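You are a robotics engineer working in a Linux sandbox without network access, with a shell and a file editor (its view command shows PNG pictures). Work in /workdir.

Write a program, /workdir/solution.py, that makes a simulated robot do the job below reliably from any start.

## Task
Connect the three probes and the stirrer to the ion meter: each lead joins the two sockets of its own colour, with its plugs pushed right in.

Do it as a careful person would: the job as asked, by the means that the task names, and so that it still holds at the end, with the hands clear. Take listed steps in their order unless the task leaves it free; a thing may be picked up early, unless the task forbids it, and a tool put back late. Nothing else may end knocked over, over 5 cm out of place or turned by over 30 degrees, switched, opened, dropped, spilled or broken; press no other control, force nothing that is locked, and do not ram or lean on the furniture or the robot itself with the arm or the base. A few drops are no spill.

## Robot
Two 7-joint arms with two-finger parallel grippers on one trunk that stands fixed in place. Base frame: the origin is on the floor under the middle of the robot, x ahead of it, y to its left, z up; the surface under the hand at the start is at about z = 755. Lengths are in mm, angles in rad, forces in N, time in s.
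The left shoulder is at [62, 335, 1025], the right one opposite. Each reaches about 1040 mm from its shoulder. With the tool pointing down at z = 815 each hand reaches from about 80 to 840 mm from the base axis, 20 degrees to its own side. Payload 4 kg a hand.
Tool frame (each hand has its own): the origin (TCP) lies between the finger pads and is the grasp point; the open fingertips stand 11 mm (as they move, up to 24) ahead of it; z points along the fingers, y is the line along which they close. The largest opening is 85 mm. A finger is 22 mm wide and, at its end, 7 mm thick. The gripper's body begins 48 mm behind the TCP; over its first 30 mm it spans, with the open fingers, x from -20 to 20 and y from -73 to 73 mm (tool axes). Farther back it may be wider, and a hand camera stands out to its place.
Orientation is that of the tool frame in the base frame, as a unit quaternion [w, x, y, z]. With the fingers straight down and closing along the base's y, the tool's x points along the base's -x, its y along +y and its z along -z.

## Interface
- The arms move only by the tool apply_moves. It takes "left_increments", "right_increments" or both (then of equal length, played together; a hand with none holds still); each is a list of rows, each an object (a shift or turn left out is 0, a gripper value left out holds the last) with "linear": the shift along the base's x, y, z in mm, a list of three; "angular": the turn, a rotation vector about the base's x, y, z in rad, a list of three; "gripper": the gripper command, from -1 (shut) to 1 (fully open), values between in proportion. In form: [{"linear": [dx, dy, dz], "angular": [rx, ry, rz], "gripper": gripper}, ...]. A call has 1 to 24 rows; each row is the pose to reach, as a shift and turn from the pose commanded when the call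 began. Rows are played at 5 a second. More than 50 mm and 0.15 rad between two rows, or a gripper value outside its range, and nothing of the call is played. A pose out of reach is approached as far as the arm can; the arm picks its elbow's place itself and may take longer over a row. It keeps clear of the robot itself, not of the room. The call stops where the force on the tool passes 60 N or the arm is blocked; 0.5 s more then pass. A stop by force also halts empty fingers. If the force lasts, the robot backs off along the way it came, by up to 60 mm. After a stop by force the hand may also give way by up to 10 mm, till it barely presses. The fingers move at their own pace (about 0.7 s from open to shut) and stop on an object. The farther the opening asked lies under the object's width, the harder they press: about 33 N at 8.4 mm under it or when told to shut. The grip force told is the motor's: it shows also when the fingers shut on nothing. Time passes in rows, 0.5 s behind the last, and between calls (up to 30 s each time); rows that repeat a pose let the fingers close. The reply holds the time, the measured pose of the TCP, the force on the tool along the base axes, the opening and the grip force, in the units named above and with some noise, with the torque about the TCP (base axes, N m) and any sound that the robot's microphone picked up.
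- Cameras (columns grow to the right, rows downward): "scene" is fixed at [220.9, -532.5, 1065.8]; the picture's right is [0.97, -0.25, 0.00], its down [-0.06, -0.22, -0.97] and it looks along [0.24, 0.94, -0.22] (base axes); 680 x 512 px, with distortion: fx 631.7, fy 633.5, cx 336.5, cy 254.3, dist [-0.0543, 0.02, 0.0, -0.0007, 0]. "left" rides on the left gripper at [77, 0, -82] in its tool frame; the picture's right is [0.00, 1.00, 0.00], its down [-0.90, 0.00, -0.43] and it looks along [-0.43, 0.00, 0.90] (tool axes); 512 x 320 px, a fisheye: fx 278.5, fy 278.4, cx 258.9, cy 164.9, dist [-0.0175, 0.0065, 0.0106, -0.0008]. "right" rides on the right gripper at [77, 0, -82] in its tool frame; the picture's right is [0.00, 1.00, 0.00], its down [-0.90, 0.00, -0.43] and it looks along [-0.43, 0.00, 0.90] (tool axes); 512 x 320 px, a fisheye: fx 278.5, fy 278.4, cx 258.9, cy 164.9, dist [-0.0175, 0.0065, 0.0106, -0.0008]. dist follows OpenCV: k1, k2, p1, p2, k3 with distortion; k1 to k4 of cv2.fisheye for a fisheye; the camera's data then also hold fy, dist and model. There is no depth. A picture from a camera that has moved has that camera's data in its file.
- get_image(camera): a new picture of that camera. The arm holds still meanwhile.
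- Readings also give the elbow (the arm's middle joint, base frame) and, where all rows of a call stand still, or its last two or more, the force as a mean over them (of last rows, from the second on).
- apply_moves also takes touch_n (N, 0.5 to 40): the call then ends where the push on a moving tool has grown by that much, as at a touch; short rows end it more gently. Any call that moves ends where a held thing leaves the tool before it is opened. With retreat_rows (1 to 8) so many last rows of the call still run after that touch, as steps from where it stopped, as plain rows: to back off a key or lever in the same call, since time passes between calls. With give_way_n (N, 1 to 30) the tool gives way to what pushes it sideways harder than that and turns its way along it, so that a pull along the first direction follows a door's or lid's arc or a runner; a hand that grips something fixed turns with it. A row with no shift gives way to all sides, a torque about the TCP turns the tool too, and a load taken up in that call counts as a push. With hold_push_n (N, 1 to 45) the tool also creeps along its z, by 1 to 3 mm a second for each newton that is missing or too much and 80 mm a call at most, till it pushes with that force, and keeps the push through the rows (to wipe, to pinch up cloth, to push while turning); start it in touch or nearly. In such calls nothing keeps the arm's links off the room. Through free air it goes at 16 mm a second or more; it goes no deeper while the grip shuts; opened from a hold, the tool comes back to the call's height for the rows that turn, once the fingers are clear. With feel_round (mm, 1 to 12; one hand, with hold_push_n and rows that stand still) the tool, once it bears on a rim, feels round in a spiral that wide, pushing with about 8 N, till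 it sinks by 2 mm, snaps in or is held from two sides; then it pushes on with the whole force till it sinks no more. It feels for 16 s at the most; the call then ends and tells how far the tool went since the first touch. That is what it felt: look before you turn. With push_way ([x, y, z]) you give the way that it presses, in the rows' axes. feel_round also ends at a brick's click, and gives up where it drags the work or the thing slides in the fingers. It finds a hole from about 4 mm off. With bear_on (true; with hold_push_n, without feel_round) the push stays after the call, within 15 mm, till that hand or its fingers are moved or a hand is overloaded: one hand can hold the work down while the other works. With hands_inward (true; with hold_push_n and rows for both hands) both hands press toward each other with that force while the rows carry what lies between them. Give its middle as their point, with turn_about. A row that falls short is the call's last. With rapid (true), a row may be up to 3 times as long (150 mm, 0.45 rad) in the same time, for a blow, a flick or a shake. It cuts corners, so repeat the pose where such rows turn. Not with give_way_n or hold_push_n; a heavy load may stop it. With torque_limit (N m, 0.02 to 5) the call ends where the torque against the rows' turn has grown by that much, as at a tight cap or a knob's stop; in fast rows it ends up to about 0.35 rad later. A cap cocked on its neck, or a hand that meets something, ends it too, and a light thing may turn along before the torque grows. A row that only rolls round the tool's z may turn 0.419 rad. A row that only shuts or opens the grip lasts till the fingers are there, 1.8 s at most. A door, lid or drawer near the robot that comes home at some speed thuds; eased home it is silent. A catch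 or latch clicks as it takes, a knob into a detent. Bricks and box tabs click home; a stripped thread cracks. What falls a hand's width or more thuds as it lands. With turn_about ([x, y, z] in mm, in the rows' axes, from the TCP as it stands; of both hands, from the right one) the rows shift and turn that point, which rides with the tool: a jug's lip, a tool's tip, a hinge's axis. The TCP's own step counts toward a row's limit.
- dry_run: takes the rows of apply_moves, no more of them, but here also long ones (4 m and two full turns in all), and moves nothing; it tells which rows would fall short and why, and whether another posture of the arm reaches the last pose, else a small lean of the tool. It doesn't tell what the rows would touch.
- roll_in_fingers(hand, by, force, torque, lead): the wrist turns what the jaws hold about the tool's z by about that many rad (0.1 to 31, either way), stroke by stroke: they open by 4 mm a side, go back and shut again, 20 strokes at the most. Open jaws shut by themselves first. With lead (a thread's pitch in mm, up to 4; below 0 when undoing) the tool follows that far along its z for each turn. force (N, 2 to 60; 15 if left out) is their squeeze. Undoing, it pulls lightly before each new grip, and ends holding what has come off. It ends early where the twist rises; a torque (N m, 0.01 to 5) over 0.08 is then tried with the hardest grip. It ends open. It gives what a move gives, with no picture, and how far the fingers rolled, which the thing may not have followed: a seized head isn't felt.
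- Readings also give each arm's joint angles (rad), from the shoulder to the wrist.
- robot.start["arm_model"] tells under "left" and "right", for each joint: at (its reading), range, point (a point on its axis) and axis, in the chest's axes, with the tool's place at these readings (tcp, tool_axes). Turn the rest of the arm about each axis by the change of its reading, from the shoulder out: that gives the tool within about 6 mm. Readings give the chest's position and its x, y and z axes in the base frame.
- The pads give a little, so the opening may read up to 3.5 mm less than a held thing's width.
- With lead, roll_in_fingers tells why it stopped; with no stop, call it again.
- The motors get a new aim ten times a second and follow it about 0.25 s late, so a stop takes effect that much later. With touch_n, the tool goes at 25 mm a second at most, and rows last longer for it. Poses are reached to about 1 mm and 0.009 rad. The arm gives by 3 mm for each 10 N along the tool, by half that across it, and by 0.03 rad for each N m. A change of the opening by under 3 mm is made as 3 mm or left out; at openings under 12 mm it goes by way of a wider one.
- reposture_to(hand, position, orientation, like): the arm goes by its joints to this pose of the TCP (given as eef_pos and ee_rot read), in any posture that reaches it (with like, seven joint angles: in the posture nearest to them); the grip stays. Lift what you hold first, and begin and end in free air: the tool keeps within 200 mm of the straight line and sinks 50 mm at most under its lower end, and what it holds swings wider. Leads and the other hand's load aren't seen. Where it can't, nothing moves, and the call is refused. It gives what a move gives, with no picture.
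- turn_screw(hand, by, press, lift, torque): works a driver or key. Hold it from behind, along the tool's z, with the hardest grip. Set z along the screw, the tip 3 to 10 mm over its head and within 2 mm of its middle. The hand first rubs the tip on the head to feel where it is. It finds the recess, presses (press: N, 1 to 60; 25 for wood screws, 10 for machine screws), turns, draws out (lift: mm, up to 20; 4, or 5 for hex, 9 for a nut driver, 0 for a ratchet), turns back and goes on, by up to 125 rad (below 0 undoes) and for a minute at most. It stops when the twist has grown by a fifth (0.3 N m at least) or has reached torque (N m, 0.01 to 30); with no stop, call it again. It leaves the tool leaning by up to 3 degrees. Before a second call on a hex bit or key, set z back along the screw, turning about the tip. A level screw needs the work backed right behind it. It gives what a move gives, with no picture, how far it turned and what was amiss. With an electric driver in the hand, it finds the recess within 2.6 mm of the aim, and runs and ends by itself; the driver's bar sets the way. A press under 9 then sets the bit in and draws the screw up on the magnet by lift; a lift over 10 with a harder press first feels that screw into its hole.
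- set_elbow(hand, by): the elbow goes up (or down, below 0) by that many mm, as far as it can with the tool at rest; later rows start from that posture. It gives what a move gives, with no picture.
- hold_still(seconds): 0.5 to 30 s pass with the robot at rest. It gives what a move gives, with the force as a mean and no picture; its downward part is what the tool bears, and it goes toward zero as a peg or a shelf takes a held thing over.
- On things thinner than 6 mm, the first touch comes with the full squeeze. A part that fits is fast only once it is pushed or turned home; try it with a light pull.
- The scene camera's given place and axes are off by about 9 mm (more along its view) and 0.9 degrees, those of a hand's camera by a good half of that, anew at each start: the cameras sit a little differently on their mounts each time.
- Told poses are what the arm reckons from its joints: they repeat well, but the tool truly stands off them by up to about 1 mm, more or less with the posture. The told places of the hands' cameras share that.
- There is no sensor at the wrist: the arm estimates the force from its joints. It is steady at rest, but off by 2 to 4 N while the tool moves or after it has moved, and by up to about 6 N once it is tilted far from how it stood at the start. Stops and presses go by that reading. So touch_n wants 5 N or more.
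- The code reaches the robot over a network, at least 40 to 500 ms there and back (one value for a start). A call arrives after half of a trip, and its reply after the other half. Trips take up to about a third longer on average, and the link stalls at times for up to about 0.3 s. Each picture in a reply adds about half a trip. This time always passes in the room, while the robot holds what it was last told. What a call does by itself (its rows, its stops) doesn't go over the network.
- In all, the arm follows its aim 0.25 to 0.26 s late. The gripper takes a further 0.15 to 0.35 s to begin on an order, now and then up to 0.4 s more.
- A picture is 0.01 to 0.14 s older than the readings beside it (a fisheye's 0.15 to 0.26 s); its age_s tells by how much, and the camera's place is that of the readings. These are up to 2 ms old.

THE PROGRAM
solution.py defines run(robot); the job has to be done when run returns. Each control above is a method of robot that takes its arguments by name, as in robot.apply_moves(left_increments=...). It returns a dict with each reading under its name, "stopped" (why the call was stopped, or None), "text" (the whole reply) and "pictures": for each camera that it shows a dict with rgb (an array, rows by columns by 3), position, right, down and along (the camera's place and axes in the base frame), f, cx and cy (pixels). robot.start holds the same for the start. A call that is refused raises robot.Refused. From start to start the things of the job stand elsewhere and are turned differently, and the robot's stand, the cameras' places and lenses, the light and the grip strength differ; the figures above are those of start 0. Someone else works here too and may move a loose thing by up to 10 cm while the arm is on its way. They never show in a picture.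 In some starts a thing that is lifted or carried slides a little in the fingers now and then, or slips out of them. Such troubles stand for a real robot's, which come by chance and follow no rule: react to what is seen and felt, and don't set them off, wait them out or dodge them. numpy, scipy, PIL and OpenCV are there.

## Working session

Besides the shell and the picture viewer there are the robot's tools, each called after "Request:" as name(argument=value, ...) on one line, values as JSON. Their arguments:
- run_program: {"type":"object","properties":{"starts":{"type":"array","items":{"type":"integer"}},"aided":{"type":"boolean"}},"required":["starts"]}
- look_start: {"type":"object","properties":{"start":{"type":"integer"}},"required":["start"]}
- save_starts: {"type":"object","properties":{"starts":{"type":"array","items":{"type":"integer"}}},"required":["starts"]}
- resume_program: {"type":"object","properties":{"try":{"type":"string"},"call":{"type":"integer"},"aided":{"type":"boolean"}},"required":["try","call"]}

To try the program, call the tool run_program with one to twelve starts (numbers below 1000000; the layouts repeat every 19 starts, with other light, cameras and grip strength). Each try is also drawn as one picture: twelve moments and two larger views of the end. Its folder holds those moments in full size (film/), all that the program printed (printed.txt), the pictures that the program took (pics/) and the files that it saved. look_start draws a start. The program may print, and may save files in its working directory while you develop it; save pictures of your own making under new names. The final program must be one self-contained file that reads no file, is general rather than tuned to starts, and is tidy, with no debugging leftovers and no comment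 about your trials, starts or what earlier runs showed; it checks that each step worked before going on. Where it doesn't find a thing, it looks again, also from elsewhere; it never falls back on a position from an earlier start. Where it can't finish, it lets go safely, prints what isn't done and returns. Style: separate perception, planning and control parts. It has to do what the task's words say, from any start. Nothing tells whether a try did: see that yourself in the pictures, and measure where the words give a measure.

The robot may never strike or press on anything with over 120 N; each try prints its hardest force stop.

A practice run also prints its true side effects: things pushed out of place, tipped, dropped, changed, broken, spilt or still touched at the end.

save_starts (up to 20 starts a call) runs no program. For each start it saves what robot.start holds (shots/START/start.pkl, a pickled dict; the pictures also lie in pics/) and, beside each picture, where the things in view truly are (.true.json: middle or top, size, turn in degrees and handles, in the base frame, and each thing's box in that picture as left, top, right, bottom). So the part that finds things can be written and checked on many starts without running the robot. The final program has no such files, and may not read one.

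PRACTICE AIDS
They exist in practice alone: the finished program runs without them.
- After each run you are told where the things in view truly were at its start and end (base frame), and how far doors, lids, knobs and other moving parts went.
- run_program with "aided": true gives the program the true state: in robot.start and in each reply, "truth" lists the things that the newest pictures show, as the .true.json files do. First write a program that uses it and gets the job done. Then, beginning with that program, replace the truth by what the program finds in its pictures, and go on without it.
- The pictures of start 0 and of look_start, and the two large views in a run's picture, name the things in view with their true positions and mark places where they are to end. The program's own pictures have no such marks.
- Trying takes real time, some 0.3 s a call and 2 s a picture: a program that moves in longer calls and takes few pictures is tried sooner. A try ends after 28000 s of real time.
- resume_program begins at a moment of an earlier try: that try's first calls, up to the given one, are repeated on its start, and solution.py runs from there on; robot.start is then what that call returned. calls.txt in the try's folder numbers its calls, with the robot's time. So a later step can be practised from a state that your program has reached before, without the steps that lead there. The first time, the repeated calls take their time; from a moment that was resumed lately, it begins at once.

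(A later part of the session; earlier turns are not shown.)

```bash
cd /workdir && cat src/2_planning.py
```

```text
# ======================================================================
# Planning
# ======================================================================

def attitude(yaw, tilt=0.0, toward=None):
    """The tool's axes when its x heads at yaw and its fingers then lean toward a heading."""
    x = heading(yaw)
    hinge = np.cross(heading(yaw if toward is None else toward), UP)
    return turn(hinge * tilt) @ np.column_stack([x, np.cross(-UP, x), -UP])


def shifted(pose, shift):
    return pose[0] + shift, pose[1]


def straight_path(start, end, step):
    """Poses from one (place, axes) to another."""
    shift, rotation = end[0] - start[0], turn_between(start[1], end[1])
    count = int(np.clip(np.ceil(max(np.linalg.norm(shift) / step, np.linalg.norm(rotation) / 0.11)), 1, 21))
    return [(start[0] + shift * t, turn(rotation * t) @ start[1]) for t in np.linspace(0, 1, count + 1)[1:]]


def viewing_pose(target, distance, toward, slant, roll, depth):
    """The tool pose whose camera sees the target along a line of sight.

    The line heads toward a bearing and slants from the vertical. With no roll about it the camera
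    is on the far side of the hand. Depth is the angle from the tool's z to the line of sight.
    """
    sight = heading(toward) * np.sin(slant) - UP * np.cos(slant)
    axes = turn(-sight * roll) @ attitude(toward, slant + depth)
    return target - sight * distance - axes @ CAMERA_AT, axes


class Kinematics:
    """The arm's model: where the tool is in a posture, and which postures reach a pose."""

    TRAVEL_WEIGHTS = np.array([0.6, 1.0, 0.6, 1.0, 0.8, 1.2, 0.3])
    JOINT_GIVE = np.array([1.1e-6] * 4 + [0.65e-6] * 3)  # rad per N mm
    TOOL_GIVE = 0.23  # mm per N
    HARDEST_PUSH = 42.0
    LONGEST_LEAD = 32.0

    def __init__(self, start, side):
        model = start["arm_model"][side]
        chest_axes, chest = np.array(start["chest axes"]).T, np.array(start["chest position"])
        self.at, self.range = np.array(model["at"]), np.array(model["range"])
        self.points = np.array(model["point"]) @ chest_axes.T + chest
        self.spins = np.array([unit(chest_axes @ axis) for axis in model["axis"]])
        self.tool = chest_axes @ model["tcp"] + chest, chest_axes @ np.array(model["tool_axes"]).T
        (tip, self.upright_axes), points, spins = self.forward(np.zeros(7))
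        self.signs = np.sign(spins[:, 1] + spins[:, 2])
        self.shoulder = np.r_[points[0, :2], points[1, 2]]
        self.upper, self.fore, self.hand = np.diff([*points[1::2, 2], tip[2]])

    def forward(self, posture):
        """The tool's pose, and a point and the axis of each joint."""
        axes, shift, points, spins = np.eye(3), np.zeros(3), [], []
        for point, spin, angle in zip(self.points, self.spins, posture - self.at):
            points.append(axes @ point + shift)
            spins.append(axes @ spin)
            axes = axes @ turn(spin * angle)
            shift = points[-1] - axes @ point
        return (axes @ self.tool[0] + shift, axes @ self.tool[1]), np.array(points), np.array(spins)

    def give(self, posture, force):
        """How far the aim has to lie ahead of a blocked tool for it to push with that force."""
        (place, _), points, spins = self.forward(posture)
        slopes = np.cross(spins, place - points)
        return slopes.T @ (slopes @ force * self.JOINT_GIVE) + force * self.TOOL_GIVE

    def twist(self, posture, force, point):
        """How far the aim has to be turned for the tool to stay as it is while it pushes at a point."""
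        _, points, spins = self.forward(posture)
        return 1.4 * spins.T @ (np.cross(spins, point - points) @ force * self.JOINT_GIVE)

    def strongest(self, posture, way):
        """The hardest push along a way: an arm whose aim lies too far ahead of its tool stops as blocked."""
        return min(self.HARDEST_PUSH, self.LONGEST_LEAD / np.linalg.norm(self.give(posture, way)))

    def body(self, posture):
        """Balls (x, y, z, radius) that fill the arm and its hand."""
        pose, points, _ = self.forward(posture)
        links = np.vstack([np.linspace(points[1], points[3], 8), np.linspace(points[3], points[5], 8)])
        return np.vstack([np.c_[links, np.full(len(links), 52.0)], hand_balls(pose)])

    def span(self, pose):
        return pose[0] - pose[1][:, 2] * self.hand - self.shoulder

    def reaches(self, pose):
        return 256 < np.linalg.norm(self.span(pose)) < self.upper + self.fore - 15

    def can_take(self, *poses):
        return all(len(self.postures(pose)[0]) for pose in poses)

    def postures(self, pose):
        """Postures with a raised elbow that reach the pose, and how awkward each is."""
        span = self.span(pose)
        length = np.linalg.norm(span)
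        bend = np.arccos(np.clip((length**2 - self.upper**2 - self.fore**2) / (2 * self.upper * self.fore), -1, 1))
        rise = np.arctan2(self.fore * np.sin(bend), self.upper + self.fore * np.cos(bend))
        found, costs = [], []
        for swivel in np.linspace(-0.48, 0.48, 8) if self.reaches(pose) else ():
            hinge = turn(unit(span) * swivel) @ unit(np.cross(UP, span))
            along = turn(-hinge * rise) @ unit(span)
            if abs(self.shoulder[1] + along[1] * self.upper) > 470:
                continue
            upper = np.column_stack([np.cross(hinge, along), hinge, along])
            wrist = (upper @ turn([0, bend, 0])).T @ pose[1] @ self.upright_axes.T
            for first in self.spherical(upper):
                for last in self.spherical(wrist):
                    posture = np.r_[first, bend, last] * self.signs
                    room = np.delete(self.range[:, 1] - np.abs(posture), 3)
                    if room.min() > 0.2:
                        found.append(posture)
                        costs.append(4 * swivel**2 + 3 * np.sum(np.maximum(0.8 - room, 0)) + 0.3 * abs(posture[0]))
        return np.array(found), np.array(costs)

    @staticmethod
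    def spherical(axes):
        """The two sets of angles of a roll, bend, roll joint that give these axes."""
        for sign in (1, -1):
            yield (np.arctan2(sign * axes[1, 2], sign * axes[0, 2]), sign * np.arccos(np.clip(axes[2, 2], -1, 1)),
                   np.arctan2(sign * axes[2, 1], -sign * axes[2, 0]))

    def refine(self, posture, pose):
        for _ in range(8):
            (place, axes), points, spins = self.forward(posture)
            slopes = np.vstack([np.cross(spins, place - points).T / 300, spins.T])
            error = np.r_[(pose[0] - place) / 300, turn_between(axes, pose[1])]
            change = slopes.T @ np.linalg.solve(slopes @ slopes.T + 1e-3 * np.eye(6), error)
            posture = posture + change * min(1.0, 0.15 / (np.abs(change).max() + 1e-9))
        return posture

    def choose(self, posture, poses, room, other_arm):
        """The posture for the first pose that makes the way through all poses easiest, or None."""
        ahead, ahead_costs = None, None
        for pose in reversed(poses):
            found, costs = self.postures(pose)
            if not len(found):
                return None
            if ahead is not None:
                costs = costs + np.min(2 * self.travel(found[:, None], ahead[None]) + ahead_costs, axis=1)
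            ahead, ahead_costs = found, costs
        crowding = np.array([max(110 - room.elbow_room(self.body(goal), other_arm), 0) / 15 for goal in ahead])
        return self.refine(ahead[np.argmin(ahead_costs + crowding + self.travel(ahead, posture))], poses[0])

    def way(self, start, end, straight, detour, stride):
        """Postures from one to another, or None if they leave the joints' range.

        The TCP keeps to the straight line or to the joints' own arc, and swings out by the detour.
        """
        first, last = self.forward(start)[0][0], self.forward(end)[0][0]
        length = np.linalg.norm(last - first) + 2 * np.linalg.norm(detour)
        count = int(np.ceil(max(self.travel(start, end) / 0.6, length / stride, 1 + np.any(detour))))
        postures = [start]
        for t in np.linspace(0, 1, count + 1)[1:-1]:
            posture = start + (end - start) * t
            place, axes = self.forward(posture)[0]
            place = (first + (last - first) * t if straight else place) + np.sin(np.pi * t) ** 0.5 * np.array(detour)
            span = self.span((place, axes))
            place = place + unit(span) * max(262 - np.linalg.norm(span), 0)
            postures.append(self.refine(posture, (place, axes)))
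            if np.any(np.abs(postures[-1] - self.range.mean(axis=1)) > np.ptp(self.range, axis=1) / 2 - 0.02):
                return None
        return postures + [end]

    def travel(self, start, end):
        return np.linalg.norm((end - start) * self.TRAVEL_WEIGHTS, axis=-1)


def hand_outline():
    """Points on the hand and its wrist in the tool frame, with the fingers 22 mm apart."""
    def box(low, high):
        ticks = [np.linspace(a, b, int((b - a) / 12) + 2) for a, b in zip(low, high)]
        return np.stack(np.meshgrid(*ticks), axis=-1).reshape(-1, 3)

    points = [box((-11, -19, -12), (11, 19, 24)), box((38, -22, -118), (99, 22, -84)),
              box((46, -45, -167), (81, 45, -146)), box((-56, -22, -122), (-25, 22, -85))]
    for z in range(-88, -12, 8):
        half_x, half_y = np.interp(z, (-25, -12), (20, 11)), np.interp(z, (-58, -12), (68, 24))
        points.append(box((-half_x, -half_y, z), (half_x, half_y, z)))
    for z in range(-350, -95, 18):
        points.append([heading(a) * (40 if z > -150 else 48) + UP * z for a in rad(np.arange(0, 360, 30))])
    return np.unique(np.vstack(points), axis=0)


HAND = hand_outline()
HAND_BALLS = np.array([(0, 0, 5, 24), (0, 32, -62, 38), (0, -32, -62, 38), (72, 0, -100, 34), (60, 0, -155, 46),
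                       *((0, 0, z, 48) for z in range(-110, -351, -40))], float)


def hand_balls(pose):
    return np.c_[pose[0] + HAND_BALLS[:, :3] @ pose[1].T, HAND_BALLS[:, 3]]


def gap_between(balls, others):
    distances = np.linalg.norm(balls[:, None, :3] - others[None, :, :3], axis=2)
    return float(np.min(distances - balls[:, None, 3] - others[None, :, 3]))


class Room:
    """What is known of the things on the bench, and how near a hand comes to them."""

    def __init__(self):
        self.meter, self.stand, self.neighbour = ion_meter(), probe_stand(), chromatograph()
        self.front, self.left = 0.0, 600.0

    @property
    def instruments(self):
        return [thing for thing in (self.meter, self.stand, self.neighbour) if thing.pose is not None]

    def distances(self, points):
        """How far each point is from the instruments and from the wall on the left."""
        nearest = self.left - points[:, 1]
        for instrument in self.instruments:
            own = instrument.to_own(points)
            for low, high in instrument.all_boxes(stub=BARREL_LENGTH + SLEEVE_LENGTH + 15):
                outside = np.maximum(low - own, own - high)
                distance = np.linalg.norm(np.maximum(outside, 0), axis=1) + np.minimum(outside.max(axis=1), 0)
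                nearest = np.minimum(nearest, distance)
        return nearest

    def clearance(self, pose, opening=22.0):
        spread = np.where(HAND[:, 2] > -50, np.sign(HAND[:, 1]) * (opening - 22) / 2, 0)
        return self.distances(pose[0] + (HAND + np.outer(spread, [0, 1, 0])) @ pose[1].T).min()

    def elbow_room(self, body, other_arm):
        """How far an arm keeps from the other arm, and its links from the things on the bench."""
        links = body[:-len(HAND_BALLS)]
        return min(gap_between(body, other_arm), np.min(self.distances(links[:, :3]) - links[:, 3]) + 20)

    def anchor(self, colour):
        """Where a lead's cord leaves the plug that is already in, or None."""
        for instrument in (self.meter, self.stand):
            if colour in instrument.plugged:
                socket = instrument.socket(colour)
                return socket.place - socket.inward * (BARREL_LENGTH + SLEEVE_LENGTH)
        return None


DETOURS = [(0, 0, 0), (0, 0, 50), (-50, 0, 50), (0, 0, 110), (-70, 0, 110), (0, -70, 70), (0, 70, 70),
           (60, 0, 90), (0, 0, 190), (-90, 0, 190)]


def safe_ways(kinematics, room, start, end, other_arm, anchor=None):
    """The ways between two postures that keep the hand clear and a held cord slack, best first."""
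    ends = [kinematics.forward(posture)[0] for posture in (start, end)]
    elbows = np.array([kinematics.forward(posture)[1][3] for posture in (start, end)])
    low_elbow, wide_elbow = min(1230.0, elbows[:, 2].min() - 40), max(520.0, np.abs(elbows[:, 1]).max() + 20)
    apart = min(50.0, *(room.elbow_room(kinematics.body(posture), other_arm) - 8 for posture in (start, end)))
    margin = min(25.0, *(room.clearance(pose) - 3 for pose in ends))
    floor = min(BENCH_Z + 110, *(pose[0][2] - 12 for pose in ends))
    tether = np.inf if anchor is None else max(CORD_LENGTH - 50, *(np.linalg.norm(p - anchor) + 5 for p, _ in ends))

    checks = (0.2, 0.4, 0.6, 0.8, 0.99) if anchor is None else (0.5, 0.99)

    def fine(posture):
        pose, points, _ = kinematics.forward(posture)
        return (pose[0][2] > floor and room.clearance(pose) > margin and pose[0][0] > 180
                and points[3, 2] > low_elbow and abs(points[3, 1]) < wide_elbow
                and room.elbow_room(kinematics.body(posture), other_arm) > apart
                and (anchor is None or np.linalg.norm(pose[0] - anchor) < tether))

    for detour in DETOURS:
        for straight in (True, False):
            way = kinematics.way(start, end, straight, detour, 170 if anchor is None else 55)
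            if way and all(fine(a + (b - a) * t) for a, b in zip(way, way[1:]) for t in checks):
                yield way[1:]


FINGER_CORNER = np.array([-11.0, 0.0, 24.0])
GRIP_TILT = rad(25)
GRIP_HEIGHT = PLUG_REST_Z - BENCH_Z


class Hold:
    """How a plug that was taken from the bench sits in the tool frame, its pin to the camera's side."""

    def __init__(self, tilt=GRIP_TILT):
        self.tilt, self.square = tilt, True
        self.axis = np.array([np.cos(tilt), 0.0, np.sin(tilt)])
        self.top = np.array([np.sin(tilt), 0.0, -np.cos(tilt)])
        back = BARREL_LENGTH + 0.8 - GRIP_HEIGHT * np.tan(tilt)
        self.face = FINGER_CORNER + self.axis * back + self.top * GRIP_HEIGHT

    @property
    def tip(self):
        return self.face + self.axis * PIN_LENGTH

    @property
    def fit(self):
        """Whether the fingers hold enough of the barrel to push it home, and stay behind its face."""
        back = (self.face - FINGER_CORNER) @ self.axis
        return self.square and 22 * np.cos(self.tilt) + 1.5 < back < min(31, 18.5 + GRIP_HEIGHT / np.tan(self.tilt))

    def pose(self, face, axes):
        """The tool pose that puts the barrel's face at that place."""
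        return face - axes @ self.face, axes

    def lying(self, face, yaw):
        return self.pose(face, attitude(yaw, self.tilt))

    def before(self, socket, axes, gap, shift=0.0):
        """The tool pose with the pin's tip that far in front of a socket."""
        return self.pose(socket.place - socket.inward * (PIN_LENGTH + gap) + shift, axes)


STAGING_GAPS = (55, 45, 35)


def insertion_attitudes(kinematics, room, instrument, colour, hold):
    """The tool's axes at a socket for each turn about the socket's axis that will do, with costs, best first."""
    socket, facing = instrument.socket(colour), instrument.pose[2]
    if socket.upright:
        toward = np.clip(rad(-25), facing - rad(25), facing)
        liked = attitude(toward + np.pi, np.pi / 2 - hold.tilt, toward)
    else:
        liked = attitude(facing, hold.tilt)
    found = []
    for roll in range(-56, 57, 7):
        axes = turn(socket.inward * rad(roll)) @ liked
        poses = [hold.before(socket, axes, gap) for gap in (STAGING_GAPS[-1], 0, -PIN_LENGTH)]
        spans = [np.linalg.norm(kinematics.span(pose)) for pose in poses]
        if kinematics.can_take(*poses) and min(room.clearance(pose) for pose in poses) > 0.5:
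            found.append((abs(roll) / 10 + max(max(spans) - 670, 0) / 15 + max(272 - min(spans), 0) / 8, axes))
    return sorted(found, key=lambda choice: choice[0])


def lookout_pose(kinematics, instrument, hold):
    """A pose that keeps a held plug above an instrument's height and shows the instrument past it."""
    height = max(high[2] for _, high in instrument.all_boxes(stub=BARREL_LENGTH))
    for tilt, back, side in ((42, 70, 0), (42, 70, -50), (34, 50, 0), (25, 25, 0), (15, 0, 0), (45, 90, -90)):
        face = instrument.to_room((-back, side, height + 45))
        pose = hold.pose(face, attitude(instrument.pose[2] - np.arctan(side / 130), rad(tilt)))
        if kinematics.can_take(pose):
            return pose
    return None


def brace_pose(kinematics, room, instrument, colour, posture, other_arm):
    """Where the shut fingers of the free hand can bear on an instrument's top, and its cost; or (None, inf)."""
    choices = []
    for spot, tilt, swing, roll in product(instrument.bare_spots, range(20, 61, 10), range(-75, 76, 15), (0, 90, -90)):
        contact = instrument.to_room(spot)
        toward = bearing(contact - kinematics.shoulder) + rad(swing)
        axes = attitude(toward + rad(roll), rad(tilt), toward)
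        pose = contact - axes @ (FINGER_CORNER if roll == 0 else (0, -np.sign(roll) * 7, FINGER_CORNER[2])), axes
        span = np.linalg.norm(kinematics.span(pose))
        if 280 < span < 712:
            cost = abs(spot[1] - instrument.sockets[colour].place[1]) / 14 + tilt / 30 + abs(roll) / 15
            cost += max(span - 670, 0) / 20
            choices.append((cost + max(80 - gap_between(hand_balls(pose), other_arm), 0) / 10, cost, pose))
    best, lowest = None, np.inf
    for least, cost, pose in sorted(choices, key=lambda choice: choice[0]):
        if least < lowest and room.clearance(shifted(pose, UP * 15), opening=0) > 11:
            goal = kinematics.choose(posture, [pose, shifted(pose, UP * 40)], room, other_arm)
            gap = -np.inf if goal is None else room.elbow_room(kinematics.body(goal), other_arm)
            cost += max(80 - gap, 0) / 10
            if gap > 35 and cost < lowest:
                best, lowest = pose, cost
    return best, lowest


def plan_insertion(arm, room, instrument, colour, hold):
    """The tool's axes at a socket, and where the other hand is to brace the instrument. Either may be None."""
    socket, helper = instrument.socket(colour), arm.other
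    best, lowest = (None, None), np.inf
    for cost, axes in insertion_attitudes(arm.kinematics, room, instrument, colour, hold):
        if socket.upright:
            return axes, None
        if cost + 1.5 < lowest:
            poses = [hold.before(socket, axes, gap) for gap in (STAGING_GAPS[-1], -PIN_LENGTH)]
            posture = arm.kinematics.choose(arm.posture, poses, room, helper.body)
            busy = np.vstack([arm.kinematics.body(arm.kinematics.refine(posture, pose)) for pose in poses])
            brace, extra = brace_pose(helper.kinematics, room, instrument, colour, helper.posture, busy)
            if cost + min(extra, 30) < lowest:
                best, lowest = (axes, brace), cost + min(extra, 30)
    return best


class Grasp:
    """A way to take a plug. The fingers may meet it askew, and then turn it as they shut."""

    def __init__(self, plug, tilt, skew, offset=0.0):
        self.plug, self.tilt, self.skew, self.offset = plug, tilt, skew, offset
        self.opening = 22.0 + 36 * abs(np.tan(skew))
        self.yaw = plug.yaw + skew
        self.hold = Hold(tilt)
        centre = plug.place + np.cross(UP, heading(self.yaw)) * offset
        self.pose = self.hold.lying(centre + heading(self.yaw) * BARREL_LENGTH / 2, self.yaw)

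    def crowding(self, points):
        """How many square millimetres of other leads the fingertips would land on or sweep."""
        corner = self.pose[0] + self.pose[1] @ FINGER_CORNER
        along, across = (points - corner) @ heading(self.yaw), (points - corner) @ self.pose[1][:, 1]
        return int(np.sum((along > -3) & (along < 4.5 / np.tan(self.tilt) + 1) & (np.abs(across) < self.opening / 2 + 7)))


def choose_grasp(kinematics, room, plug, other_leads):
    """The best grasp of a plug and its cost, or (None, inf)."""
    best, lowest = None, np.inf
    near = other_leads[np.linalg.norm(other_leads - plug.place, axis=1) < 60]
    for tilt in rad([25, 38, 50, 12]):
        for skew in rad([0, 10, -10, 20, -20, 32, -32, 44, -44]):
            for offset in (0.0, 2.5, -2.5):
                grasp = Grasp(plug, tilt, skew, offset)
                cost = 6 * abs(tilt - GRIP_TILT) + 6 * abs(skew) + 0.1 * abs(offset) + min(grasp.crowding(near) / 3, 12)
                above = shifted(grasp.pose, UP * 50)
                if cost < lowest and kinematics.reaches(grasp.pose) and kinematics.reaches(above):
                    clear = min(room.clearance(pose, grasp.opening) for pose in (grasp.pose, above))
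                    cost += max(12 - clear, 0) * 0.8
                    if clear > 5 and cost < lowest and kinematics.can_take(grasp.pose, above):
                        best, lowest = grasp, cost
    return best, lowest


def urgency(instrument, plug):
    """How much a plug ought to go first, since other plugs in the instrument will get in the hand's way."""
    stubs = [instrument.socket(c) for c in instrument.sockets if c != plug.colour and c not in instrument.plugged]
    nearest = min((np.linalg.norm(s.place - s.inward * 30 - plug.place) for s in stubs), default=np.inf)
    return 25 * ramp(-nearest, -170, -70)


def free_place(carrier, taker, room, hold, plug, other_leads, least_shift):
    """A pose for one arm to lay a held plug down near where it lay, where an arm takes it easily; or None."""
    anchor = room.anchor(plug.colour)
    shifts = level_grid((-180, -180), (181, 181), 0, 15.0).reshape(-1, 3)
    shifts = shifts[np.linalg.norm(shifts, axis=1) >= least_shift]
    places = [(np.linalg.norm(shift) + 0.5 * max(shift @ heading(plug.yaw), 0) + 70 * abs(swing),
               plug.face + shift, plug.yaw + swing) for shift in shifts for swing in rad([0, 30, -30, 60, -60, 90, -90])]
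    best, lowest = None, np.inf
    for cost, face, yaw in sorted(places, key=lambda place: place[0]):
        if cost > lowest:
            break
        tail = face - heading(yaw) * (BARREL_LENGTH + SLEEVE_LENGTH)
        if min(face[0], face[0] - 140 * np.cos(yaw)) < room.front + 20:
            continue
        if anchor is not None and np.linalg.norm(tail - anchor) > CORD_LENGTH - 40:
            continue
        if len(other_leads):
            cost += 8 * max(25 - np.linalg.norm(other_leads - (face + tail) / 2, axis=1).min(), 0)
        visits = [(kinematics, held.lying(face + UP * up, yaw))
                  for kinematics, held in ((carrier, hold), (taker, Hold())) for up in (0, 50)]
        if (cost < lowest and all(270 < np.linalg.norm(kinematics.span(pose)) < 700 for kinematics, pose in visits)
                and all(room.clearance(pose) > 22 and kinematics.can_take(pose) for kinematics, pose in visits)):
            best, lowest = visits[0][1], cost
    return best
```

```bash
cd /workdir && cat src/3_control.py
```

```text
# ======================================================================
# Control
# ======================================================================

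TAUT_CORD = 11.0

# Where the pin is tried round a socket's reckoned place: across the fingers, and along them.
SEARCH = [(0, 0), (0, 2.5), (0, -2.5), (2.5, 0), (-2.5, 0), (0, 5), (0, -5)]

# How a plug is pushed until it goes home: lift and swing of its pin in degrees, and the most force.
PUSHES = [(1, 0, 26), (6, 0, 26), (-3, 0, 26), (12, 0, 26), (2, 4, 26), (2, -4, 26), (2, 0, 33), (19, 0, 26)]


class Setback(Exception):
    """A step did not work; the job looks again and goes on."""


class Link:
    """The robot, with its latest readings and the sounds that it has heard."""

    def __init__(self, robot):
        self.robot, self.readings, self.sounds = robot, dict(robot.start), []

    def call(self, control, **arguments):
        """Gives the control's reply, or None if it is refused."""
        try:
            reply = getattr(self.robot, control)(**arguments)
        except self.robot.Refused:
            return None
        self.readings.update(reply)
        self.sounds += [line for line in reply["text"].splitlines() if "heard" in line]
        return reply

    def count(self, sound):
        return sum(line.count(sound) for line in self.sounds)


class Arm:
    """One arm with its gripper and its camera."""

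    def __init__(self, link, side, room):
        self.link, self.side, self.room = link, side, room
        self.kinematics = Kinematics(link.robot.start, side)
        self.mount = np.zeros(6)
        self.calibrated = False
        self.other = None
        first = View(link.robot.start["pictures"][side], self.mount)
        self.tool_in_camera = first.told_axes @ (self.place - first.told_place), first.told_axes @ self.axes

    def reading(self, name):
        return self.link.readings[f"{self.side}_{name}"]

    @property
    def place(self):
        return np.array(self.reading("eef_pos"), float)

    @property
    def axes(self):
        w, x, y, z = self.reading("ee_rot")
        return Rotation.from_quat([x, y, z, w]).as_matrix()

    @property
    def pose(self):
        return self.place, self.axes

    @property
    def posture(self):
        return np.array(self.reading("joint angles"), float)

    @property
    def body(self):
        return self.kinematics.body(self.posture)

    @property
    def force(self):
        return np.array(self.reading("contact_force"), float)

    @property
    def holds_plug(self):
        return 9 < self.reading("opening") < 20

    def play(self, poses, opening=None, **options):
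        """Runs through up to 24 poses, counted from where the tool is. Tells why it stopped, if it did."""
        place, axes = self.pose
        rows = [{"linear": (p - place).tolist(), "angular": turn_between(axes, a).tolist()} for p, a in poses]
        if opening is not None:
            rows[0]["gripper"] = float(np.clip(opening / 42.5 - 1, -1, 1))
        reply = self.link.call("apply_moves", **{f"{self.side}_increments": rows}, **options)
        if reply is None:
            raise Setback(f"a move of the {self.side} hand was refused")
        return reply["stopped"]

    def go(self, pose, opening=None, step=20.0, rest=1, **options):
        """A short move in a straight line."""
        path = straight_path(self.pose, pose, step)
        stopped = self.play(path + path[-1:] * rest, opening, **options)
        if stopped:
            raise Setback(f"the {self.side} hand was stopped: {stopped}")

    def settle(self, pose):
        """Goes to a pose near other things, stopping at a touch, and takes out what error is left."""
        for _ in range(4):
            self.go(pose, touch_n=14)
            if np.linalg.norm(self.place - pose[0]) < 0.6:
                return
        if np.linalg.norm(self.place - pose[0]) > 2.0:
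            raise Setback(f"the {self.side} hand falls short of its aim")

    def touch_down(self, pose):
        """Lowers the hand onto the bench at a pose. Gives how far above the pose it came to rest."""
        self.settle(shifted(pose, UP * 16))
        self.play(straight_path(self.pose, shifted(pose, -UP * 7), 4.0), touch_n=5)
        return self.place[2] - pose[0][2]

    def lean(self, force, axes=None, point=np.zeros(3), shift=0.0):
        """Makes a blocked point of the tool push by that much more, and turns the tool about it to these axes."""
        place, now = self.pose
        axes = now if axes is None else axes
        shift = shift + self.kinematics.give(self.posture, force)
        twist = self.kinematics.twist(self.posture, force, place + now @ point)
        end = place + (now - axes) @ point + shift, turn(twist) @ axes
        self.play(straight_path(self.pose, end, np.clip(np.linalg.norm(shift) / 1.9, 1, 8)) + [end])

    def bear_down(self, way, idle):
        """Leans on what the tool touches, as hard as the arm can. Tells whether the push holds."""
        for share in (1.0, 0.8):
            force = share * self.kinematics.strongest(self.posture, way)
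            self.lean(way * (force + (self.force - idle) @ way))
            if (idle - self.force) @ way > 0.6 * force:
                return True
        return False

    def relax(self, idle):
        """Takes the load off the tool, until it feels the force that it felt in free air."""
        for _ in range(5):
            if np.linalg.norm(self.force - idle) > 4.0:
                self.lean(0.9 * (self.force - idle))

    def grip(self, opening):
        """Sets the fingers and gives the opening that they come to."""
        self.play([self.pose] * 3, opening)
        for _ in range(3):
            before = self.reading("opening")
            self.play([self.pose])
            if abs(self.reading("opening") - before) < 0.4:
                break
        return self.reading("opening")

    def finds_way(self, pose, onward=(), anchor=None):
        """A long move by the joints, to the posture that suits the poses that are to follow. Tells if it got there."""
        for _ in range(3):
            start = self.posture
            goal = self.kinematics.choose(start, [pose, *onward], self.room, self.other.body)
            if goal is None:
                break
            for way in safe_ways(self.kinematics, self.room, start, goal, self.other.body, anchor):
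                poses = [self.kinematics.forward(like)[0] for like in way[:-1]] + [pose]
                if all(self.hop(*step, tethered=anchor is not None) for step in zip(poses, way)):
                    return True
                if self.kinematics.travel(start, self.posture) > 0.05:
                    break
            else:
                break
        return False

    def travel(self, pose, **way):
        if not self.finds_way(pose, **way):
            raise Setback(f"the {self.side} arm finds no way to {np.round(pose[0])}")

    def hop(self, pose, like, tethered=False):
        """One leg of a long move. If it pulls a held lead taut, the arm goes back."""
        before = self.pose, self.posture
        x, y, z, w = Rotation.from_matrix(pose[1]).as_quat().tolist()
        reply = self.link.call("reposture_to", hand=self.side, position=pose[0].tolist(), orientation=[w, x, y, z],
                               like=like.tolist())
        if reply is not None and reply["stopped"]:
            raise Setback(f"the {self.side} arm was stopped: {reply['stopped']}")
        if tethered and np.linalg.norm(self.force) > TAUT_CORD:
            self.hop(*before)
            raise Setback(f"the lead in the {self.side} hand is caught")
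        return np.linalg.norm(self.place - pose[0]) < 5 and np.linalg.norm(turn_between(self.axes, pose[1])) < 0.05

    def look(self):
        """Takes a picture, and notes any instrument in it that has been moved."""
        view = View(self.link.call("get_image", camera=self.side)["pictures"][self.side], self.mount)
        for instrument in (self.room.meter, self.room.stand):
            if instrument.pose is not None:
                was = instrument.pose
                follow_instrument(instrument, view)
                if instrument.pose is not was: D('MOVED', instrument.name, was[:2], instrument.pose[:2], round(np.degrees(instrument.pose[2] - was[2])))
        return view

    def look_from(self, pose, opening=None, **way):
        self.travel(pose, **way)
        self.play([self.pose] * (1 if opening is None else 4), opening)
        return self.look()

    def pose_in(self, view):
        """Where the tool was when a picture was taken."""
        place, axes = self.tool_in_camera
        return view.told_place + view.told_axes.T @ place, view.told_axes.T @ axes


class Insertion:
    """Puts the plug that an arm holds before a socket into it."""

    def __init__(self, arm, socket, hold, axes):
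        self.arm, self.socket, self.hold, self.axes = arm, socket, hold, axes
        self.side, self.top = axes[:, 1], axes @ hold.top
        self.snaps = arm.link.count("snap")
        self.idle, self.line = arm.force, None

    @property
    def tip(self):
        return self.arm.place + self.arm.axes @ self.hold.tip

    @property
    def depth(self):
        return (self.tip - self.socket.place) @ self.socket.inward

    @property
    def snapped(self):
        return self.arm.link.count("snap") > self.snaps

    def push(self, force, axes):
        """Brings the push to that force. The hand yields sideways, but not where the plug could tip over in it."""
        load, inward = self.arm.force - self.idle, self.socket.inward
        aside = load @ self.side - np.clip(load @ self.side, -2, 2)
        drift = 0.0 if self.line is None else (self.tip - self.line) @ self.top
        self.arm.lean(inward * (force + load @ inward) + self.side * 0.7 * aside, axes, self.hold.tip, -self.top * drift)
        self.trace = getattr(self, 'trace', []) + ['%.1f@%.0f' % (self.depth, (self.idle - self.arm.force) @ inward)]  # D(

    def note(self, *what):  # D(
        B = np.array([self.socket.inward, self.side, self.top])  # D(
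        D('   ', *what, *self.trace, 'tip', (B @ (self.tip - self.socket.place))[1:], 'F', (B @ (self.arm.force - self.idle))[1:], TH(self.colour, self.arm, self.hold)); self.trace = []

    def feel(self):
        """Tries the pin round the socket's place. Tells whether it has sunk in."""
        for aside, over in SEARCH:
            shift = self.side * aside + self.top * over
            self.arm.settle(self.hold.before(self.socket, self.axes, 3, shift))
            self.idle, self.line = self.arm.force, None
            self.arm.go(self.hold.before(self.socket, self.axes, -3, shift), step=2)
            self.push(6, self.axes)
            self.line, touched = self.tip, self.depth
            for force in (10, 14):
                if not self.snapped:
                    self.push(force, self.axes)
            self.note('feel', aside, over)  # D(
            if self.snapped or self.depth > min(touched + 0.4, 2.9):
                return True
            self.arm.relax(self.idle)
            self.arm.go(shifted(self.arm.pose, -self.socket.inward * 8))
        return False

    def drive_home(self):
        """Pushes harder and harder until the plug snaps in. One that jams is eased, turned and pushed again."""
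        arm, hold = self.arm, self.hold
        strongest = arm.kinematics.strongest(arm.posture, self.socket.inward)
        force = 14
        for lift, swing, most in PUSHES:
            axes = self.axes @ turn(np.cross(hold.axis, hold.top) * rad(lift) + hold.top * rad(swing))
            pose, most = hold.before(self.socket, axes, -5), min(most, strongest)
            if lift != PUSHES[0][0] and (arm.room.clearance(pose) < 0 or not arm.kinematics.can_take(pose)):
                continue
            for force in (*np.arange(force + 4, most - 1, 4.0), most, most):
                snapped = self.snapped
                self.push(force, axes)
                if snapped or not -1 < self.depth < 15:
                    self.note('SNAP' if self.snapped else 'LOST', lift, swing)  # D(
                    return
            if self.snapped:
                self.note('SNAP', lift, swing)  # D(
                return
            self.note('JAM', lift, swing)  # D(
            self.push(7, axes)
            force = 3
        hold.square = False

    def run(self):
        """Tells whether the plug has snapped in. If it has not, the hand has drawn back with it."""
        if self.feel():
            self.drive_home()
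            self.arm.relax(self.idle)
        if not self.snapped:
            self.arm.go(self.hold.before(self.socket, self.arm.axes, 25), step=5)
        return self.snapped
```

```bash
cd /workdir && cat src/4_task.py; cat dev/debug.py
```

```text
# ======================================================================
# The job
# ======================================================================

def tool_pose(place, yaw, tilt=0.0, toward=0.0):
    return np.array(place, float), attitude(rad(yaw), rad(tilt), rad(toward))


PARKED = {"left": tool_pose((370, 440, 1090), 90), "right": tool_pose((320, -200, 1090), 150)}
OVERVIEWS = {
    "left": [tool_pose((420, 330, 1080), 140, 25), tool_pose((480, 400, 1090), 140, 35, -10),
             tool_pose((460, 230, 1090), 130, 30), tool_pose((370, 380, 1080), 140, 5)],
    "right": [tool_pose((370, 0, 1070), 180, 22), tool_pose((380, 70, 1060), 180, 38),
              tool_pose((350, -100, 1080), 180, 35), tool_pose((340, 20, 1080), 180, 5)],
}

# Target in the instrument's frame, distance, and in degrees: bearing, slant, roll and depth.
CALIBRATION_VIEWS = {
    "probe stand": [((25, -20, 100), 270, 0, 42, 135, 20), ((0, -40, 34), 190, -10, 40, 155, 25),
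                    ((55, 0, 165), 150, -20, 30, 165, 25), ((55, 0, 165), 200, 0, 12, 80, 5),
                    ((55, 0, 165), 160, 0, 10, 0, 12), ((55, 0, 165), 220, 0, 22, -50, 8),
                    ((0, -40, 34), 170, 0, 20, 0, 3), ((25, -20, 100), 270, -20, 35, 110, 10)],
    "ion meter": [((0, 0, 34), 250, 5, 48, 175, 20), ((0, 0, 34), 230, 25, 42, 115, 5),
                  ((0, 0, 34), 230, -15, 42, 115, 5), ((0, 0, 34), 240, 15, 35, 55, 8),
                  ((0, 0, 34), 160, 0, 21, 0, 4), ((0, 0, 34), 220, 0, 25, -50, 8),
                  ((0, 0, 34), 230, -10, 40, 0, 0), ((0, 0, 34), 230, -25, 38, -90, 5)],
}
PROBE_VIEWS = [((55, 0, 165), 205, 0, 12, 90, 8), ((55, 0, 165), 220, -20, 20, 120, 8), ((55, 0, 165), 220, 0, 10, 0, 12)]


class Job:
    def __init__(self, robot):
        self.room, self.link = Room(), Link(robot)
        self.left, self.right = Arm(self.link, "left", self.room), Arm(self.link, "right", self.room)
        self.left.other, self.right.other = self.right, self.left
        self.arm_for = {self.room.meter: self.right, self.room.stand: self.left}
        self.working = None
        self.tries, self.misses, self.laid = Counter(), Counter(), Counter()

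    def inserter(self, instrument, colour):
        """The right hand serves the level sockets if it can, which leaves the left one room to brace."""
        arm = self.left if instrument.sockets[colour].upright else self.right
        return arm if insertion_attitudes(arm.kinematics, self.room, instrument, colour, Hold()) else arm.other

    def take_turn(self, arm):
        """Clears the bench of the other arm."""
        if self.working not in (None, arm):
            self.working.travel(PARKED[self.working.side])
        self.working = arm

    # ---- finding things

    def find(self, arm, wanted):
        """Looks from one place after another until the instruments are found."""
        self.take_turn(arm)
        missing = list(wanted)
        for pose in OVERVIEWS[arm.side]:
            view = arm.look_from(pose, opening=0)
            for instrument in list(missing):
                if instrument.sockets:
                    limits = (380, -250), (850, 600), rad(np.arange(-60, 61, 3))
                else:
                    limits = (380, -350), (800, 100), [0.0]
                place, match = search_instrument(instrument, [view], *limits)
                D(arm.side, instrument.name, place[:2], round(np.degrees(place[2])), round(match, 2))
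                if match > 0.7:
                    instrument.pose = place
                    missing.remove(instrument)
            if not missing:
                return
        raise Setback(f"the {missing[0].name} is not to be seen")

    def views_of(self, instrument, plans):
        """Pictures of an instrument from those of the planned places that its arm can get to."""
        arm = self.arm_for[instrument]
        for target, distance, toward, *angles in plans:
            pose = viewing_pose(instrument.to_room(target), distance, instrument.pose[2] + rad(toward), *rad(angles))
            if arm.kinematics.can_take(pose) and self.room.clearance(pose) > 25:
                yield arm.look_from(pose)

    def calibrate(self, instrument):
        arm = self.arm_for[instrument]
        self.take_turn(arm)
        mount = calibrate(list(islice(self.views_of(instrument, CALIBRATION_VIEWS[instrument.name]), 6)), instrument)
        if mount is None:
            self.find(arm, [instrument])
            raise Setback(f"the {arm.side} camera could not be checked on the {instrument.name}")
        arm.mount, arm.calibrated = mount, True
        D(arm.side, 'mount', mount[:3], np.degrees(mount[3:]), instrument.pose[:2], round(np.degrees(instrument.pose[2]), 1))

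    def survey(self):
        """Finds what is not yet known: the instruments, and how the cameras sit on the hands."""
        room = self.room
        for arm, things in ((self.right, (room.meter, room.neighbour)), (self.left, (room.stand,))):
            if any(thing.pose is None for thing in things):
                self.find(arm, [thing for thing in things if thing.pose is None])
        room.front, room.left = room.neighbour.pose[0] - 200, room.neighbour.pose[1] + 755
        for instrument in (room.stand, room.meter):
            if not self.arm_for[instrument].calibrated:
                self.calibrate(instrument)

    def locate_probes(self):
        """Corrects the stand's pose by the probes' holes, as far as no cord hides them."""
        stand, shown = self.room.stand, False
        for view in self.views_of(stand, PROBE_VIEWS):
            if refine_instrument([view], stand, 14, 8.0) - {"red"}:
                return
            shown = shown or follow_instrument(stand, view)
        D('   no probe hole seen', shown)
        if not shown:
            self.find(self.left, [stand])

    def vantages(self, arm):
        x, y = max(self.room.neighbour.pose[0] - 130, 345), self.room.neighbour.pose[1]
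        yaw, shifts = (-np.pi / 2, (50, 190, -60, 320)) if arm is self.right else (np.pi / 2, (560, 420, 640, 280))
        for shift in shifts:
            pose = viewing_pose(np.array([x, y + shift, PLUG_REST_Z]), 310, yaw, 0, 0, rad(12))
            if arm.kinematics.can_take(pose):
                yield pose

    def next_plug(self, instrument, colours):
        """Looks over the bench for the loose plug that is best to take next, and the arm to take it."""
        room, looker = self.room, self.arm_for[instrument]
        for pose in self.vantages(looker):
            bench = BenchMap(looker.look_from(pose, opening=70), room.instruments)
            choices = []
            for rank, colour in enumerate(colours):
                plugs = sorted(bench.plugs(colour), key=lambda plug: plug.place[1])
                if not plugs or room.anchor(colour) is None and plugs[0].place[1] > room.meter.pose[1] + 160:
                    continue
                delay = 20 * rank - 40 * (colour == "red") if instrument is room.stand else -urgency(instrument, plugs[0])
                delay += 8 * self.tries[instrument, colour]
                inserter = self.inserter(instrument, colour)
                for arm in (inserter, inserter.other):
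                    grasp, cost = choose_grasp(arm.kinematics, room, plugs[0], bench.cords_but(colour))
                    if grasp is not None:
                        cost += 4 * (arm is not inserter) + 6 * self.misses[arm, instrument, colour]
                        D('  ', colour, arm.side, plugs[0].place[:2], round(np.degrees(plugs[0].yaw)), 'cost %.1f %+.1f' % (cost, delay)) if cost > 0.5 and (arm is inserter or colour == 'red') else None
                        choices.append((cost + delay, arm, grasp))
            if choices:
                return *min(choices, key=lambda choice: choice[0])[1:], bench
        raise Setback(f"no plug to take for {', '.join(colours)}")

    # ---- handling a plug

    def pick(self, arm, grasp, onward):
        """Takes a plug from the bench after a close look. Gives how it is held."""
        colour = grasp.plug.colour
        hover = shifted(grasp.pose, UP * 70 - heading(grasp.yaw) * 15)
        if not arm.kinematics.can_take(hover):
            hover = shifted(grasp.pose, UP * 50)
        bench = BenchMap(arm.look_from(hover, opening=46, onward=[grasp.pose, *onward]), self.room.instruments)
        plugs = [plug for plug in bench.plugs(colour) if np.linalg.norm(plug.place - grasp.plug.place) < 20]
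        if not plugs:
            raise Setback(f"the {colour} plug is no longer where it was")
        grasp, cost = choose_grasp(arm.kinematics, self.room, plugs[0], bench.cords_but(colour))
        if grasp is None:
            raise Setback(f"there is no room to take the {colour} plug")
        D('pick', arm.side, colour, plugs[0].place[:2], round(np.degrees(plugs[0].yaw)), 'tilt/skew', np.degrees([grasp.tilt, grasp.skew]), grasp.offset, 'cost %.1f' % cost, T(colour, plugs[0].place))
        arm.go(shifted(grasp.pose, UP * 40), opening=grasp.opening)
        height = arm.touch_down(grasp.pose)
        arm.play([shifted(arm.pose, UP * 0.5)])
        opening = arm.grip(0)
        D('   height %.1f' % height, 'opening', opening, 'grip', arm.reading('gripper_force'))
        if opening < 9:
            raise Setback(f"the fingers missed the {colour} plug")
        hold = grasp.hold
        hold.face = hold.face - hold.top * 0.3
        hold.square = hold.square and abs(height) < 2.5 and opening < 13.5
        return hold

    def check_hold(self, arm, view, colour, hold):
        """Corrects the hold by what the camera shows."""
        place, axes = arm.pose_in(view)
        if not arm.holds_plug:
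            raise Setback(f"the {colour} plug has left the fingers")
        slid = measure_barrel(view, colour, place + axes @ hold.face, axes @ hold.axis)
        if slid is None:
            hold.square = False
            raise Setback(f"the {colour} plug lies askew in the fingers")
        hold.face = hold.face + hold.axis * slid
        aside = barrel_shift(view, colour, place + axes @ hold.face, axes @ hold.axis)
        if aside is not None:
            hold.face[1] = np.clip(hold.face[1] + aside @ axes[:, 1], -1.5, 1.5)
        if abs(slid) > 1.5: D('   held: back %.1f side %.1f opening' % ((hold.face - FINGER_CORNER) @ hold.axis, hold.face[1]), arm.reading('opening'), TH(colour, arm, hold))

    def lay_down(self, arm, taker, plug, hold, other_leads):
        """Puts a held plug where it is easy to take again; else back where it lay, or near its other end."""
        room, anchor = self.room, self.room.anchor(plug.colour)
        least_shift = 30 * self.laid[plug.colour, anchor is None]
        self.laid[plug.colour, anchor is None] += 1
        near = room.meter.to_room((-110, 130, GRIP_HEIGHT))
        for spot in (plug, Plug(plug.colour, near, np.pi / 2)):
            pose = free_place(arm.kinematics, taker.kinematics, room, hold, spot, other_leads, min(least_shift, 90))
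            try:
                pose = pose or hold.lying(plug.face, plug.yaw)
                D('lay down at', pose[0], round(np.degrees(bearing(pose[1][:, 0]))))
                arm.travel(shifted(pose, UP * 45), anchor=anchor)
                arm.touch_down(pose)
                arm.grip(30)
                arm.go(shifted(arm.pose, UP * 70))
                return
            except Setback as setback:
                print(setback)
                if not arm.holds_plug:
                    return

    def sight(self, arm, instrument, colour, hold, onward):
        """Makes sure from above, with the plug in the hand, that the instrument is still in its place."""
        for _ in range(3):
            pose, was = lookout_pose(arm.kinematics, instrument, hold), instrument.pose
            if pose is None:
                return
            view = arm.look_from(pose, onward=onward, anchor=self.room.anchor(colour))
            self.check_hold(arm, view, colour, hold)
            if len(refine_instrument([view], instrument, 14, 8.0)) < 2 and not follow_instrument(instrument, view):
                break
            if np.linalg.norm(instrument.pose[:2] - was[:2]) > 2: D('   sight moved', instrument.pose[:2] - was[:2], round(np.degrees(instrument.pose[2] - was[2]), 1))
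            if np.linalg.norm(instrument.pose[:2] - was[:2]) < 25:
                return
        raise Setback(f"the {instrument.name} is not where it was")

    def stage(self, arm, instrument, colour, hold):
        """Brings the held plug before its socket. Gives the tool's axes there and the place to brace."""
        axes, brace = plan_insertion(arm, self.room, instrument, colour, hold)
        if axes is None:
            raise Setback(f"the {colour} socket of the {instrument.name} is out of reach")
        stages = [hold.before(instrument.socket(colour), axes, gap) for gap in (*STAGING_GAPS, 0)]
        stages = [pose for pose in stages if arm.kinematics.can_take(pose)]
        arm.travel(stages[0], onward=stages[-1:], anchor=self.room.anchor(colour))
        return axes, brace

    @contextmanager
    def braced(self, helper, instrument, pose):
        """Has a hand hold the instrument down, if it can get to a place for that."""
        if pose is None or not helper.finds_way(shifted(pose, UP * 40), onward=[pose]):
            if helper is self.left or pose is not None: D('   NO BRACE', pose is None)
            yield
            return
        helper.play([helper.pose] * 3, opening=0)
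        idle = helper.force
        try:
            if abs(helper.touch_down(pose)) > 7:
                raise Setback(f"the top of the {instrument.name} is not where it was")
            if not helper.bear_down(unit(-UP - 0.3 * heading(instrument.pose[2])), idle):
                raise Setback(f"the {helper.side} hand cannot hold the {instrument.name}")
            D('   brace', instrument.to_own(helper.place + helper.axes @ FINGER_CORNER), 'F', helper.force - idle, 'gap %.0f' % gap_between(helper.body, helper.other.body))
            yield
        finally:
            if (helper.force - idle)[2] < 18: D('   unbrace F', helper.force - idle)
            helper.relax(idle)
            helper.go(shifted(pose, UP * 40))
            helper.travel(PARKED[helper.side])

    def aim(self, arm, instrument, colour, hold):
        """Looks at the held plug and at its socket together."""
        socket = instrument.socket(colour)
        arm.play([arm.pose])
        view = arm.look()
        self.check_hold(arm, view, colour, hold)
        if not hold.fit:
            raise Setback(f"the {colour} plug has slid in the fingers")
        seen = colour in refine_instrument([view], instrument, 6, 1.0 if socket.upright else 2.0)
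        if np.linalg.norm(instrument.socket(colour).place - socket.place) > 1.2: D('   aim', seen, 'moved', instrument.socket(colour).place - socket.place)
        if not (seen or socket.upright and shows_probe(view, socket, colour)):
            raise Setback(f"the {colour} socket of the {instrument.name} is not where it was")

    def insert(self, arm, instrument, colour, hold, axes):
        """Puts the held plug in its socket and lets go of it."""
        insertion = Insertion(arm, instrument.socket(colour), hold, axes)
        insertion.colour = colour  # D(
        if not insertion.run():
            raise Setback(f"the {colour} plug does not go into the {instrument.name}")
        pushed_back = insertion.socket.inward * max(insertion.depth - PIN_LENGTH - 1, 0)
        instrument.pose = instrument.pose + np.r_[pushed_back[:2], 0]
        instrument.plugged.add(colour)
        arm.grip(28)
        arm.go(shifted(arm.pose, -axes[:, 2] * 60))

    def plug_in(self, arm, instrument, colour, hold, onward):
        """Carries a held plug to its socket and puts it in, trying again for as long as it sits well in the hand."""
        for _ in range(3):
            try:
                if not instrument.sockets[colour].upright:
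                    self.sight(arm, instrument, colour, hold, onward)
                axes, brace = self.stage(arm, instrument, colour, hold)
                with self.braced(arm.other, instrument, brace):
                    self.aim(arm, instrument, colour, hold)
                    self.insert(arm, instrument, colour, hold, axes)
                return
            except Setback as setback:
                if colour in instrument.plugged or not (arm.holds_plug and hold.fit):
                    raise
                print(setback)
        raise Setback(f"the {colour} plug is to be taken anew")

    def connect(self, instrument, colours):
        """Takes one of the loose plugs of these colours and puts it in its socket, or where that is easier."""
        self.take_turn(self.arm_for[instrument])
        if instrument.sockets[colours[0]].upright:
            self.locate_probes()
        arm, grasp, bench = self.next_plug(instrument, colours)
        colour, inserter = grasp.plug.colour, self.inserter(instrument, grasp.plug.colour)
        self.take_turn(arm)
        self.tries[instrument, colour] += 1
        self.misses[arm, instrument, colour] += 1

        def seated(hold):
            attitudes = insertion_attitudes(arm.kinematics, self.room, instrument, colour, hold) if arm is inserter else []
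            return [hold.before(instrument.socket(colour), axes, 0) for _, axes in attitudes[:1]]

        hold = self.pick(arm, grasp, seated(grasp.hold))
        try:
            arm.go(shifted(arm.pose, UP * 55), step=15)
            self.check_hold(arm, arm.look(), colour, hold)
            if hold.fit and seated(hold):
                self.misses[arm, instrument, colour] -= 1
                self.plug_in(arm, instrument, colour, hold, seated(hold))
            else:
                self.misses[arm, instrument, colour] -= 0.7 * (arm is inserter)
                self.tries[instrument, colour] -= 0.8
        finally:
            if arm.holds_plug:
                self.lay_down(arm, inserter, grasp.plug, hold, bench.cords_but(colour))

    def recover(self):
        """Opens the working hand and lifts it away from whatever it is at."""
        arm = self.working
        try:
            if arm.reading("opening") < 26:
                arm.grip(28)
            if arm.place[2] < BENCH_Z + 90:
                arm.go(shifted(arm.pose, UP * 60), touch_n=15)
        except Setback as setback:
            print(setback)

    def open_sockets(self):
        room = self.room
        for instrument, order in ((room.meter, COLOURS), (room.stand, COLOURS[::-1])):
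            colours = [colour for colour in order if colour not in instrument.plugged]
            if colours:
                yield instrument, colours

    def run(self):
        for _ in range(24):
            try:
                self.survey()
                todo = next(self.open_sockets(), None)
                if todo is None:
                    break
                self.connect(*todo)
            except Setback as setback:
                print(setback)
                if setback.__context__: D('  after:', setback.__context__)
                self.recover()
                self.tries['all'] += 1  # D(
                if self.tries['all'] >= 3: break  # D(
        self.take_turn(None)
        D('DONE', self.room.meter.plugged, self.room.stand.plugged, self.link.sounds)


def run(robot):
    Job(robot).run()


# ---- development wrapper (not part of the final program)
import pickle as _pickle, traceback as _tb
np.set_printoptions(precision=1, suppress=True, linewidth=170)
class _Proxy:
    def __init__(s, r):
        s._r = r; s.start = r.start; s.Refused = r.Refused; s.log = [('start', {}, s._strip(r.start))]; s.n = 0
    def _strip(s, rep):
        rep = dict(rep); rep['pictures'] = {k: {a: b for a, b in v.items() if a != 'rgb'} for k, v in (rep.get('pictures') or {}).items()}
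        return rep
    def __getattr__(s, name):
        f = getattr(s._r, name)
        def call(**kw):
            s.n += 1
            try: rep = f(**kw)
            except s._r.Refused as e:
                print('#', s.n, name, 'REFUSED', e); s.log.append((name, kw, {'refused': str(e)})); raise
            s.log.append((name, kw, s._strip(rep)))
            ex = [l for l in rep['text'].split('\n') if not l.startswith(('left_', 'right_', 'chest', 'time', 'left joints', 'right joints', 'taken', 'stops so far'))]
            if name not in ('get_image', 'dry_run') and (ex or rep['stopped']) and (_VERBOSE or not (('touch_n' in kw and kw['touch_n'] < 6) or 'hold_push_n' in kw or ex == ['heard: snap'])): print('#', s.n, ' | '.join(ex)[:200])
            return rep
        return call
_run = run
import builtins as _b
_F = open('debug.txt', 'w')
def print(*a): _b.print(*a, file=_F, flush=True)
_VERBOSE = False
_P = None
def D(*a): print('[%d]' % _P.n, *a)
def _truth():
    for name, kw, rep in _P.log[::-1]:
        if 'truth' in rep: return rep['truth']
    return []
def T(colour, place, socket=None):
    c = [t for t in _truth() if t['name'] == colour + ' lead plug']
    if not c: return ''
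    t = min(c, key=lambda t: np.linalg.norm(t['centre'] - place))
    if socket is not None: return f"T depth {(t['centre'] - place) @ socket.inward + 23:.1f} {t['centre'] - place} tilt {t.get('tilt')}"
    return f"T {t['centre']} {t['yaw']} {t.get('tilt')}"
def TH(colour, arm, hold):
    c = [t for t in _truth() if t['name'] == colour + ' lead plug']
    if not c: return ''
    p = arm.place + arm.axes @ (hold.face - 14 * hold.axis); t = min(c, key=lambda t: np.linalg.norm(t['centre'] - p))
    e = arm.axes.T @ (t['centre'] - p)
    return f"T(ax,side,top) {np.array([e @ hold.axis, e[1], e @ hold.top])} tilt {t.get('tilt')}"
def run(robot):
    global _P
    _P = _Proxy(robot)
    try: _run(_P)
    except Exception: print(_tb.format_exc())
    finally: _pickle.dump(_P.log, open('log.pkl', 'wb'))
```

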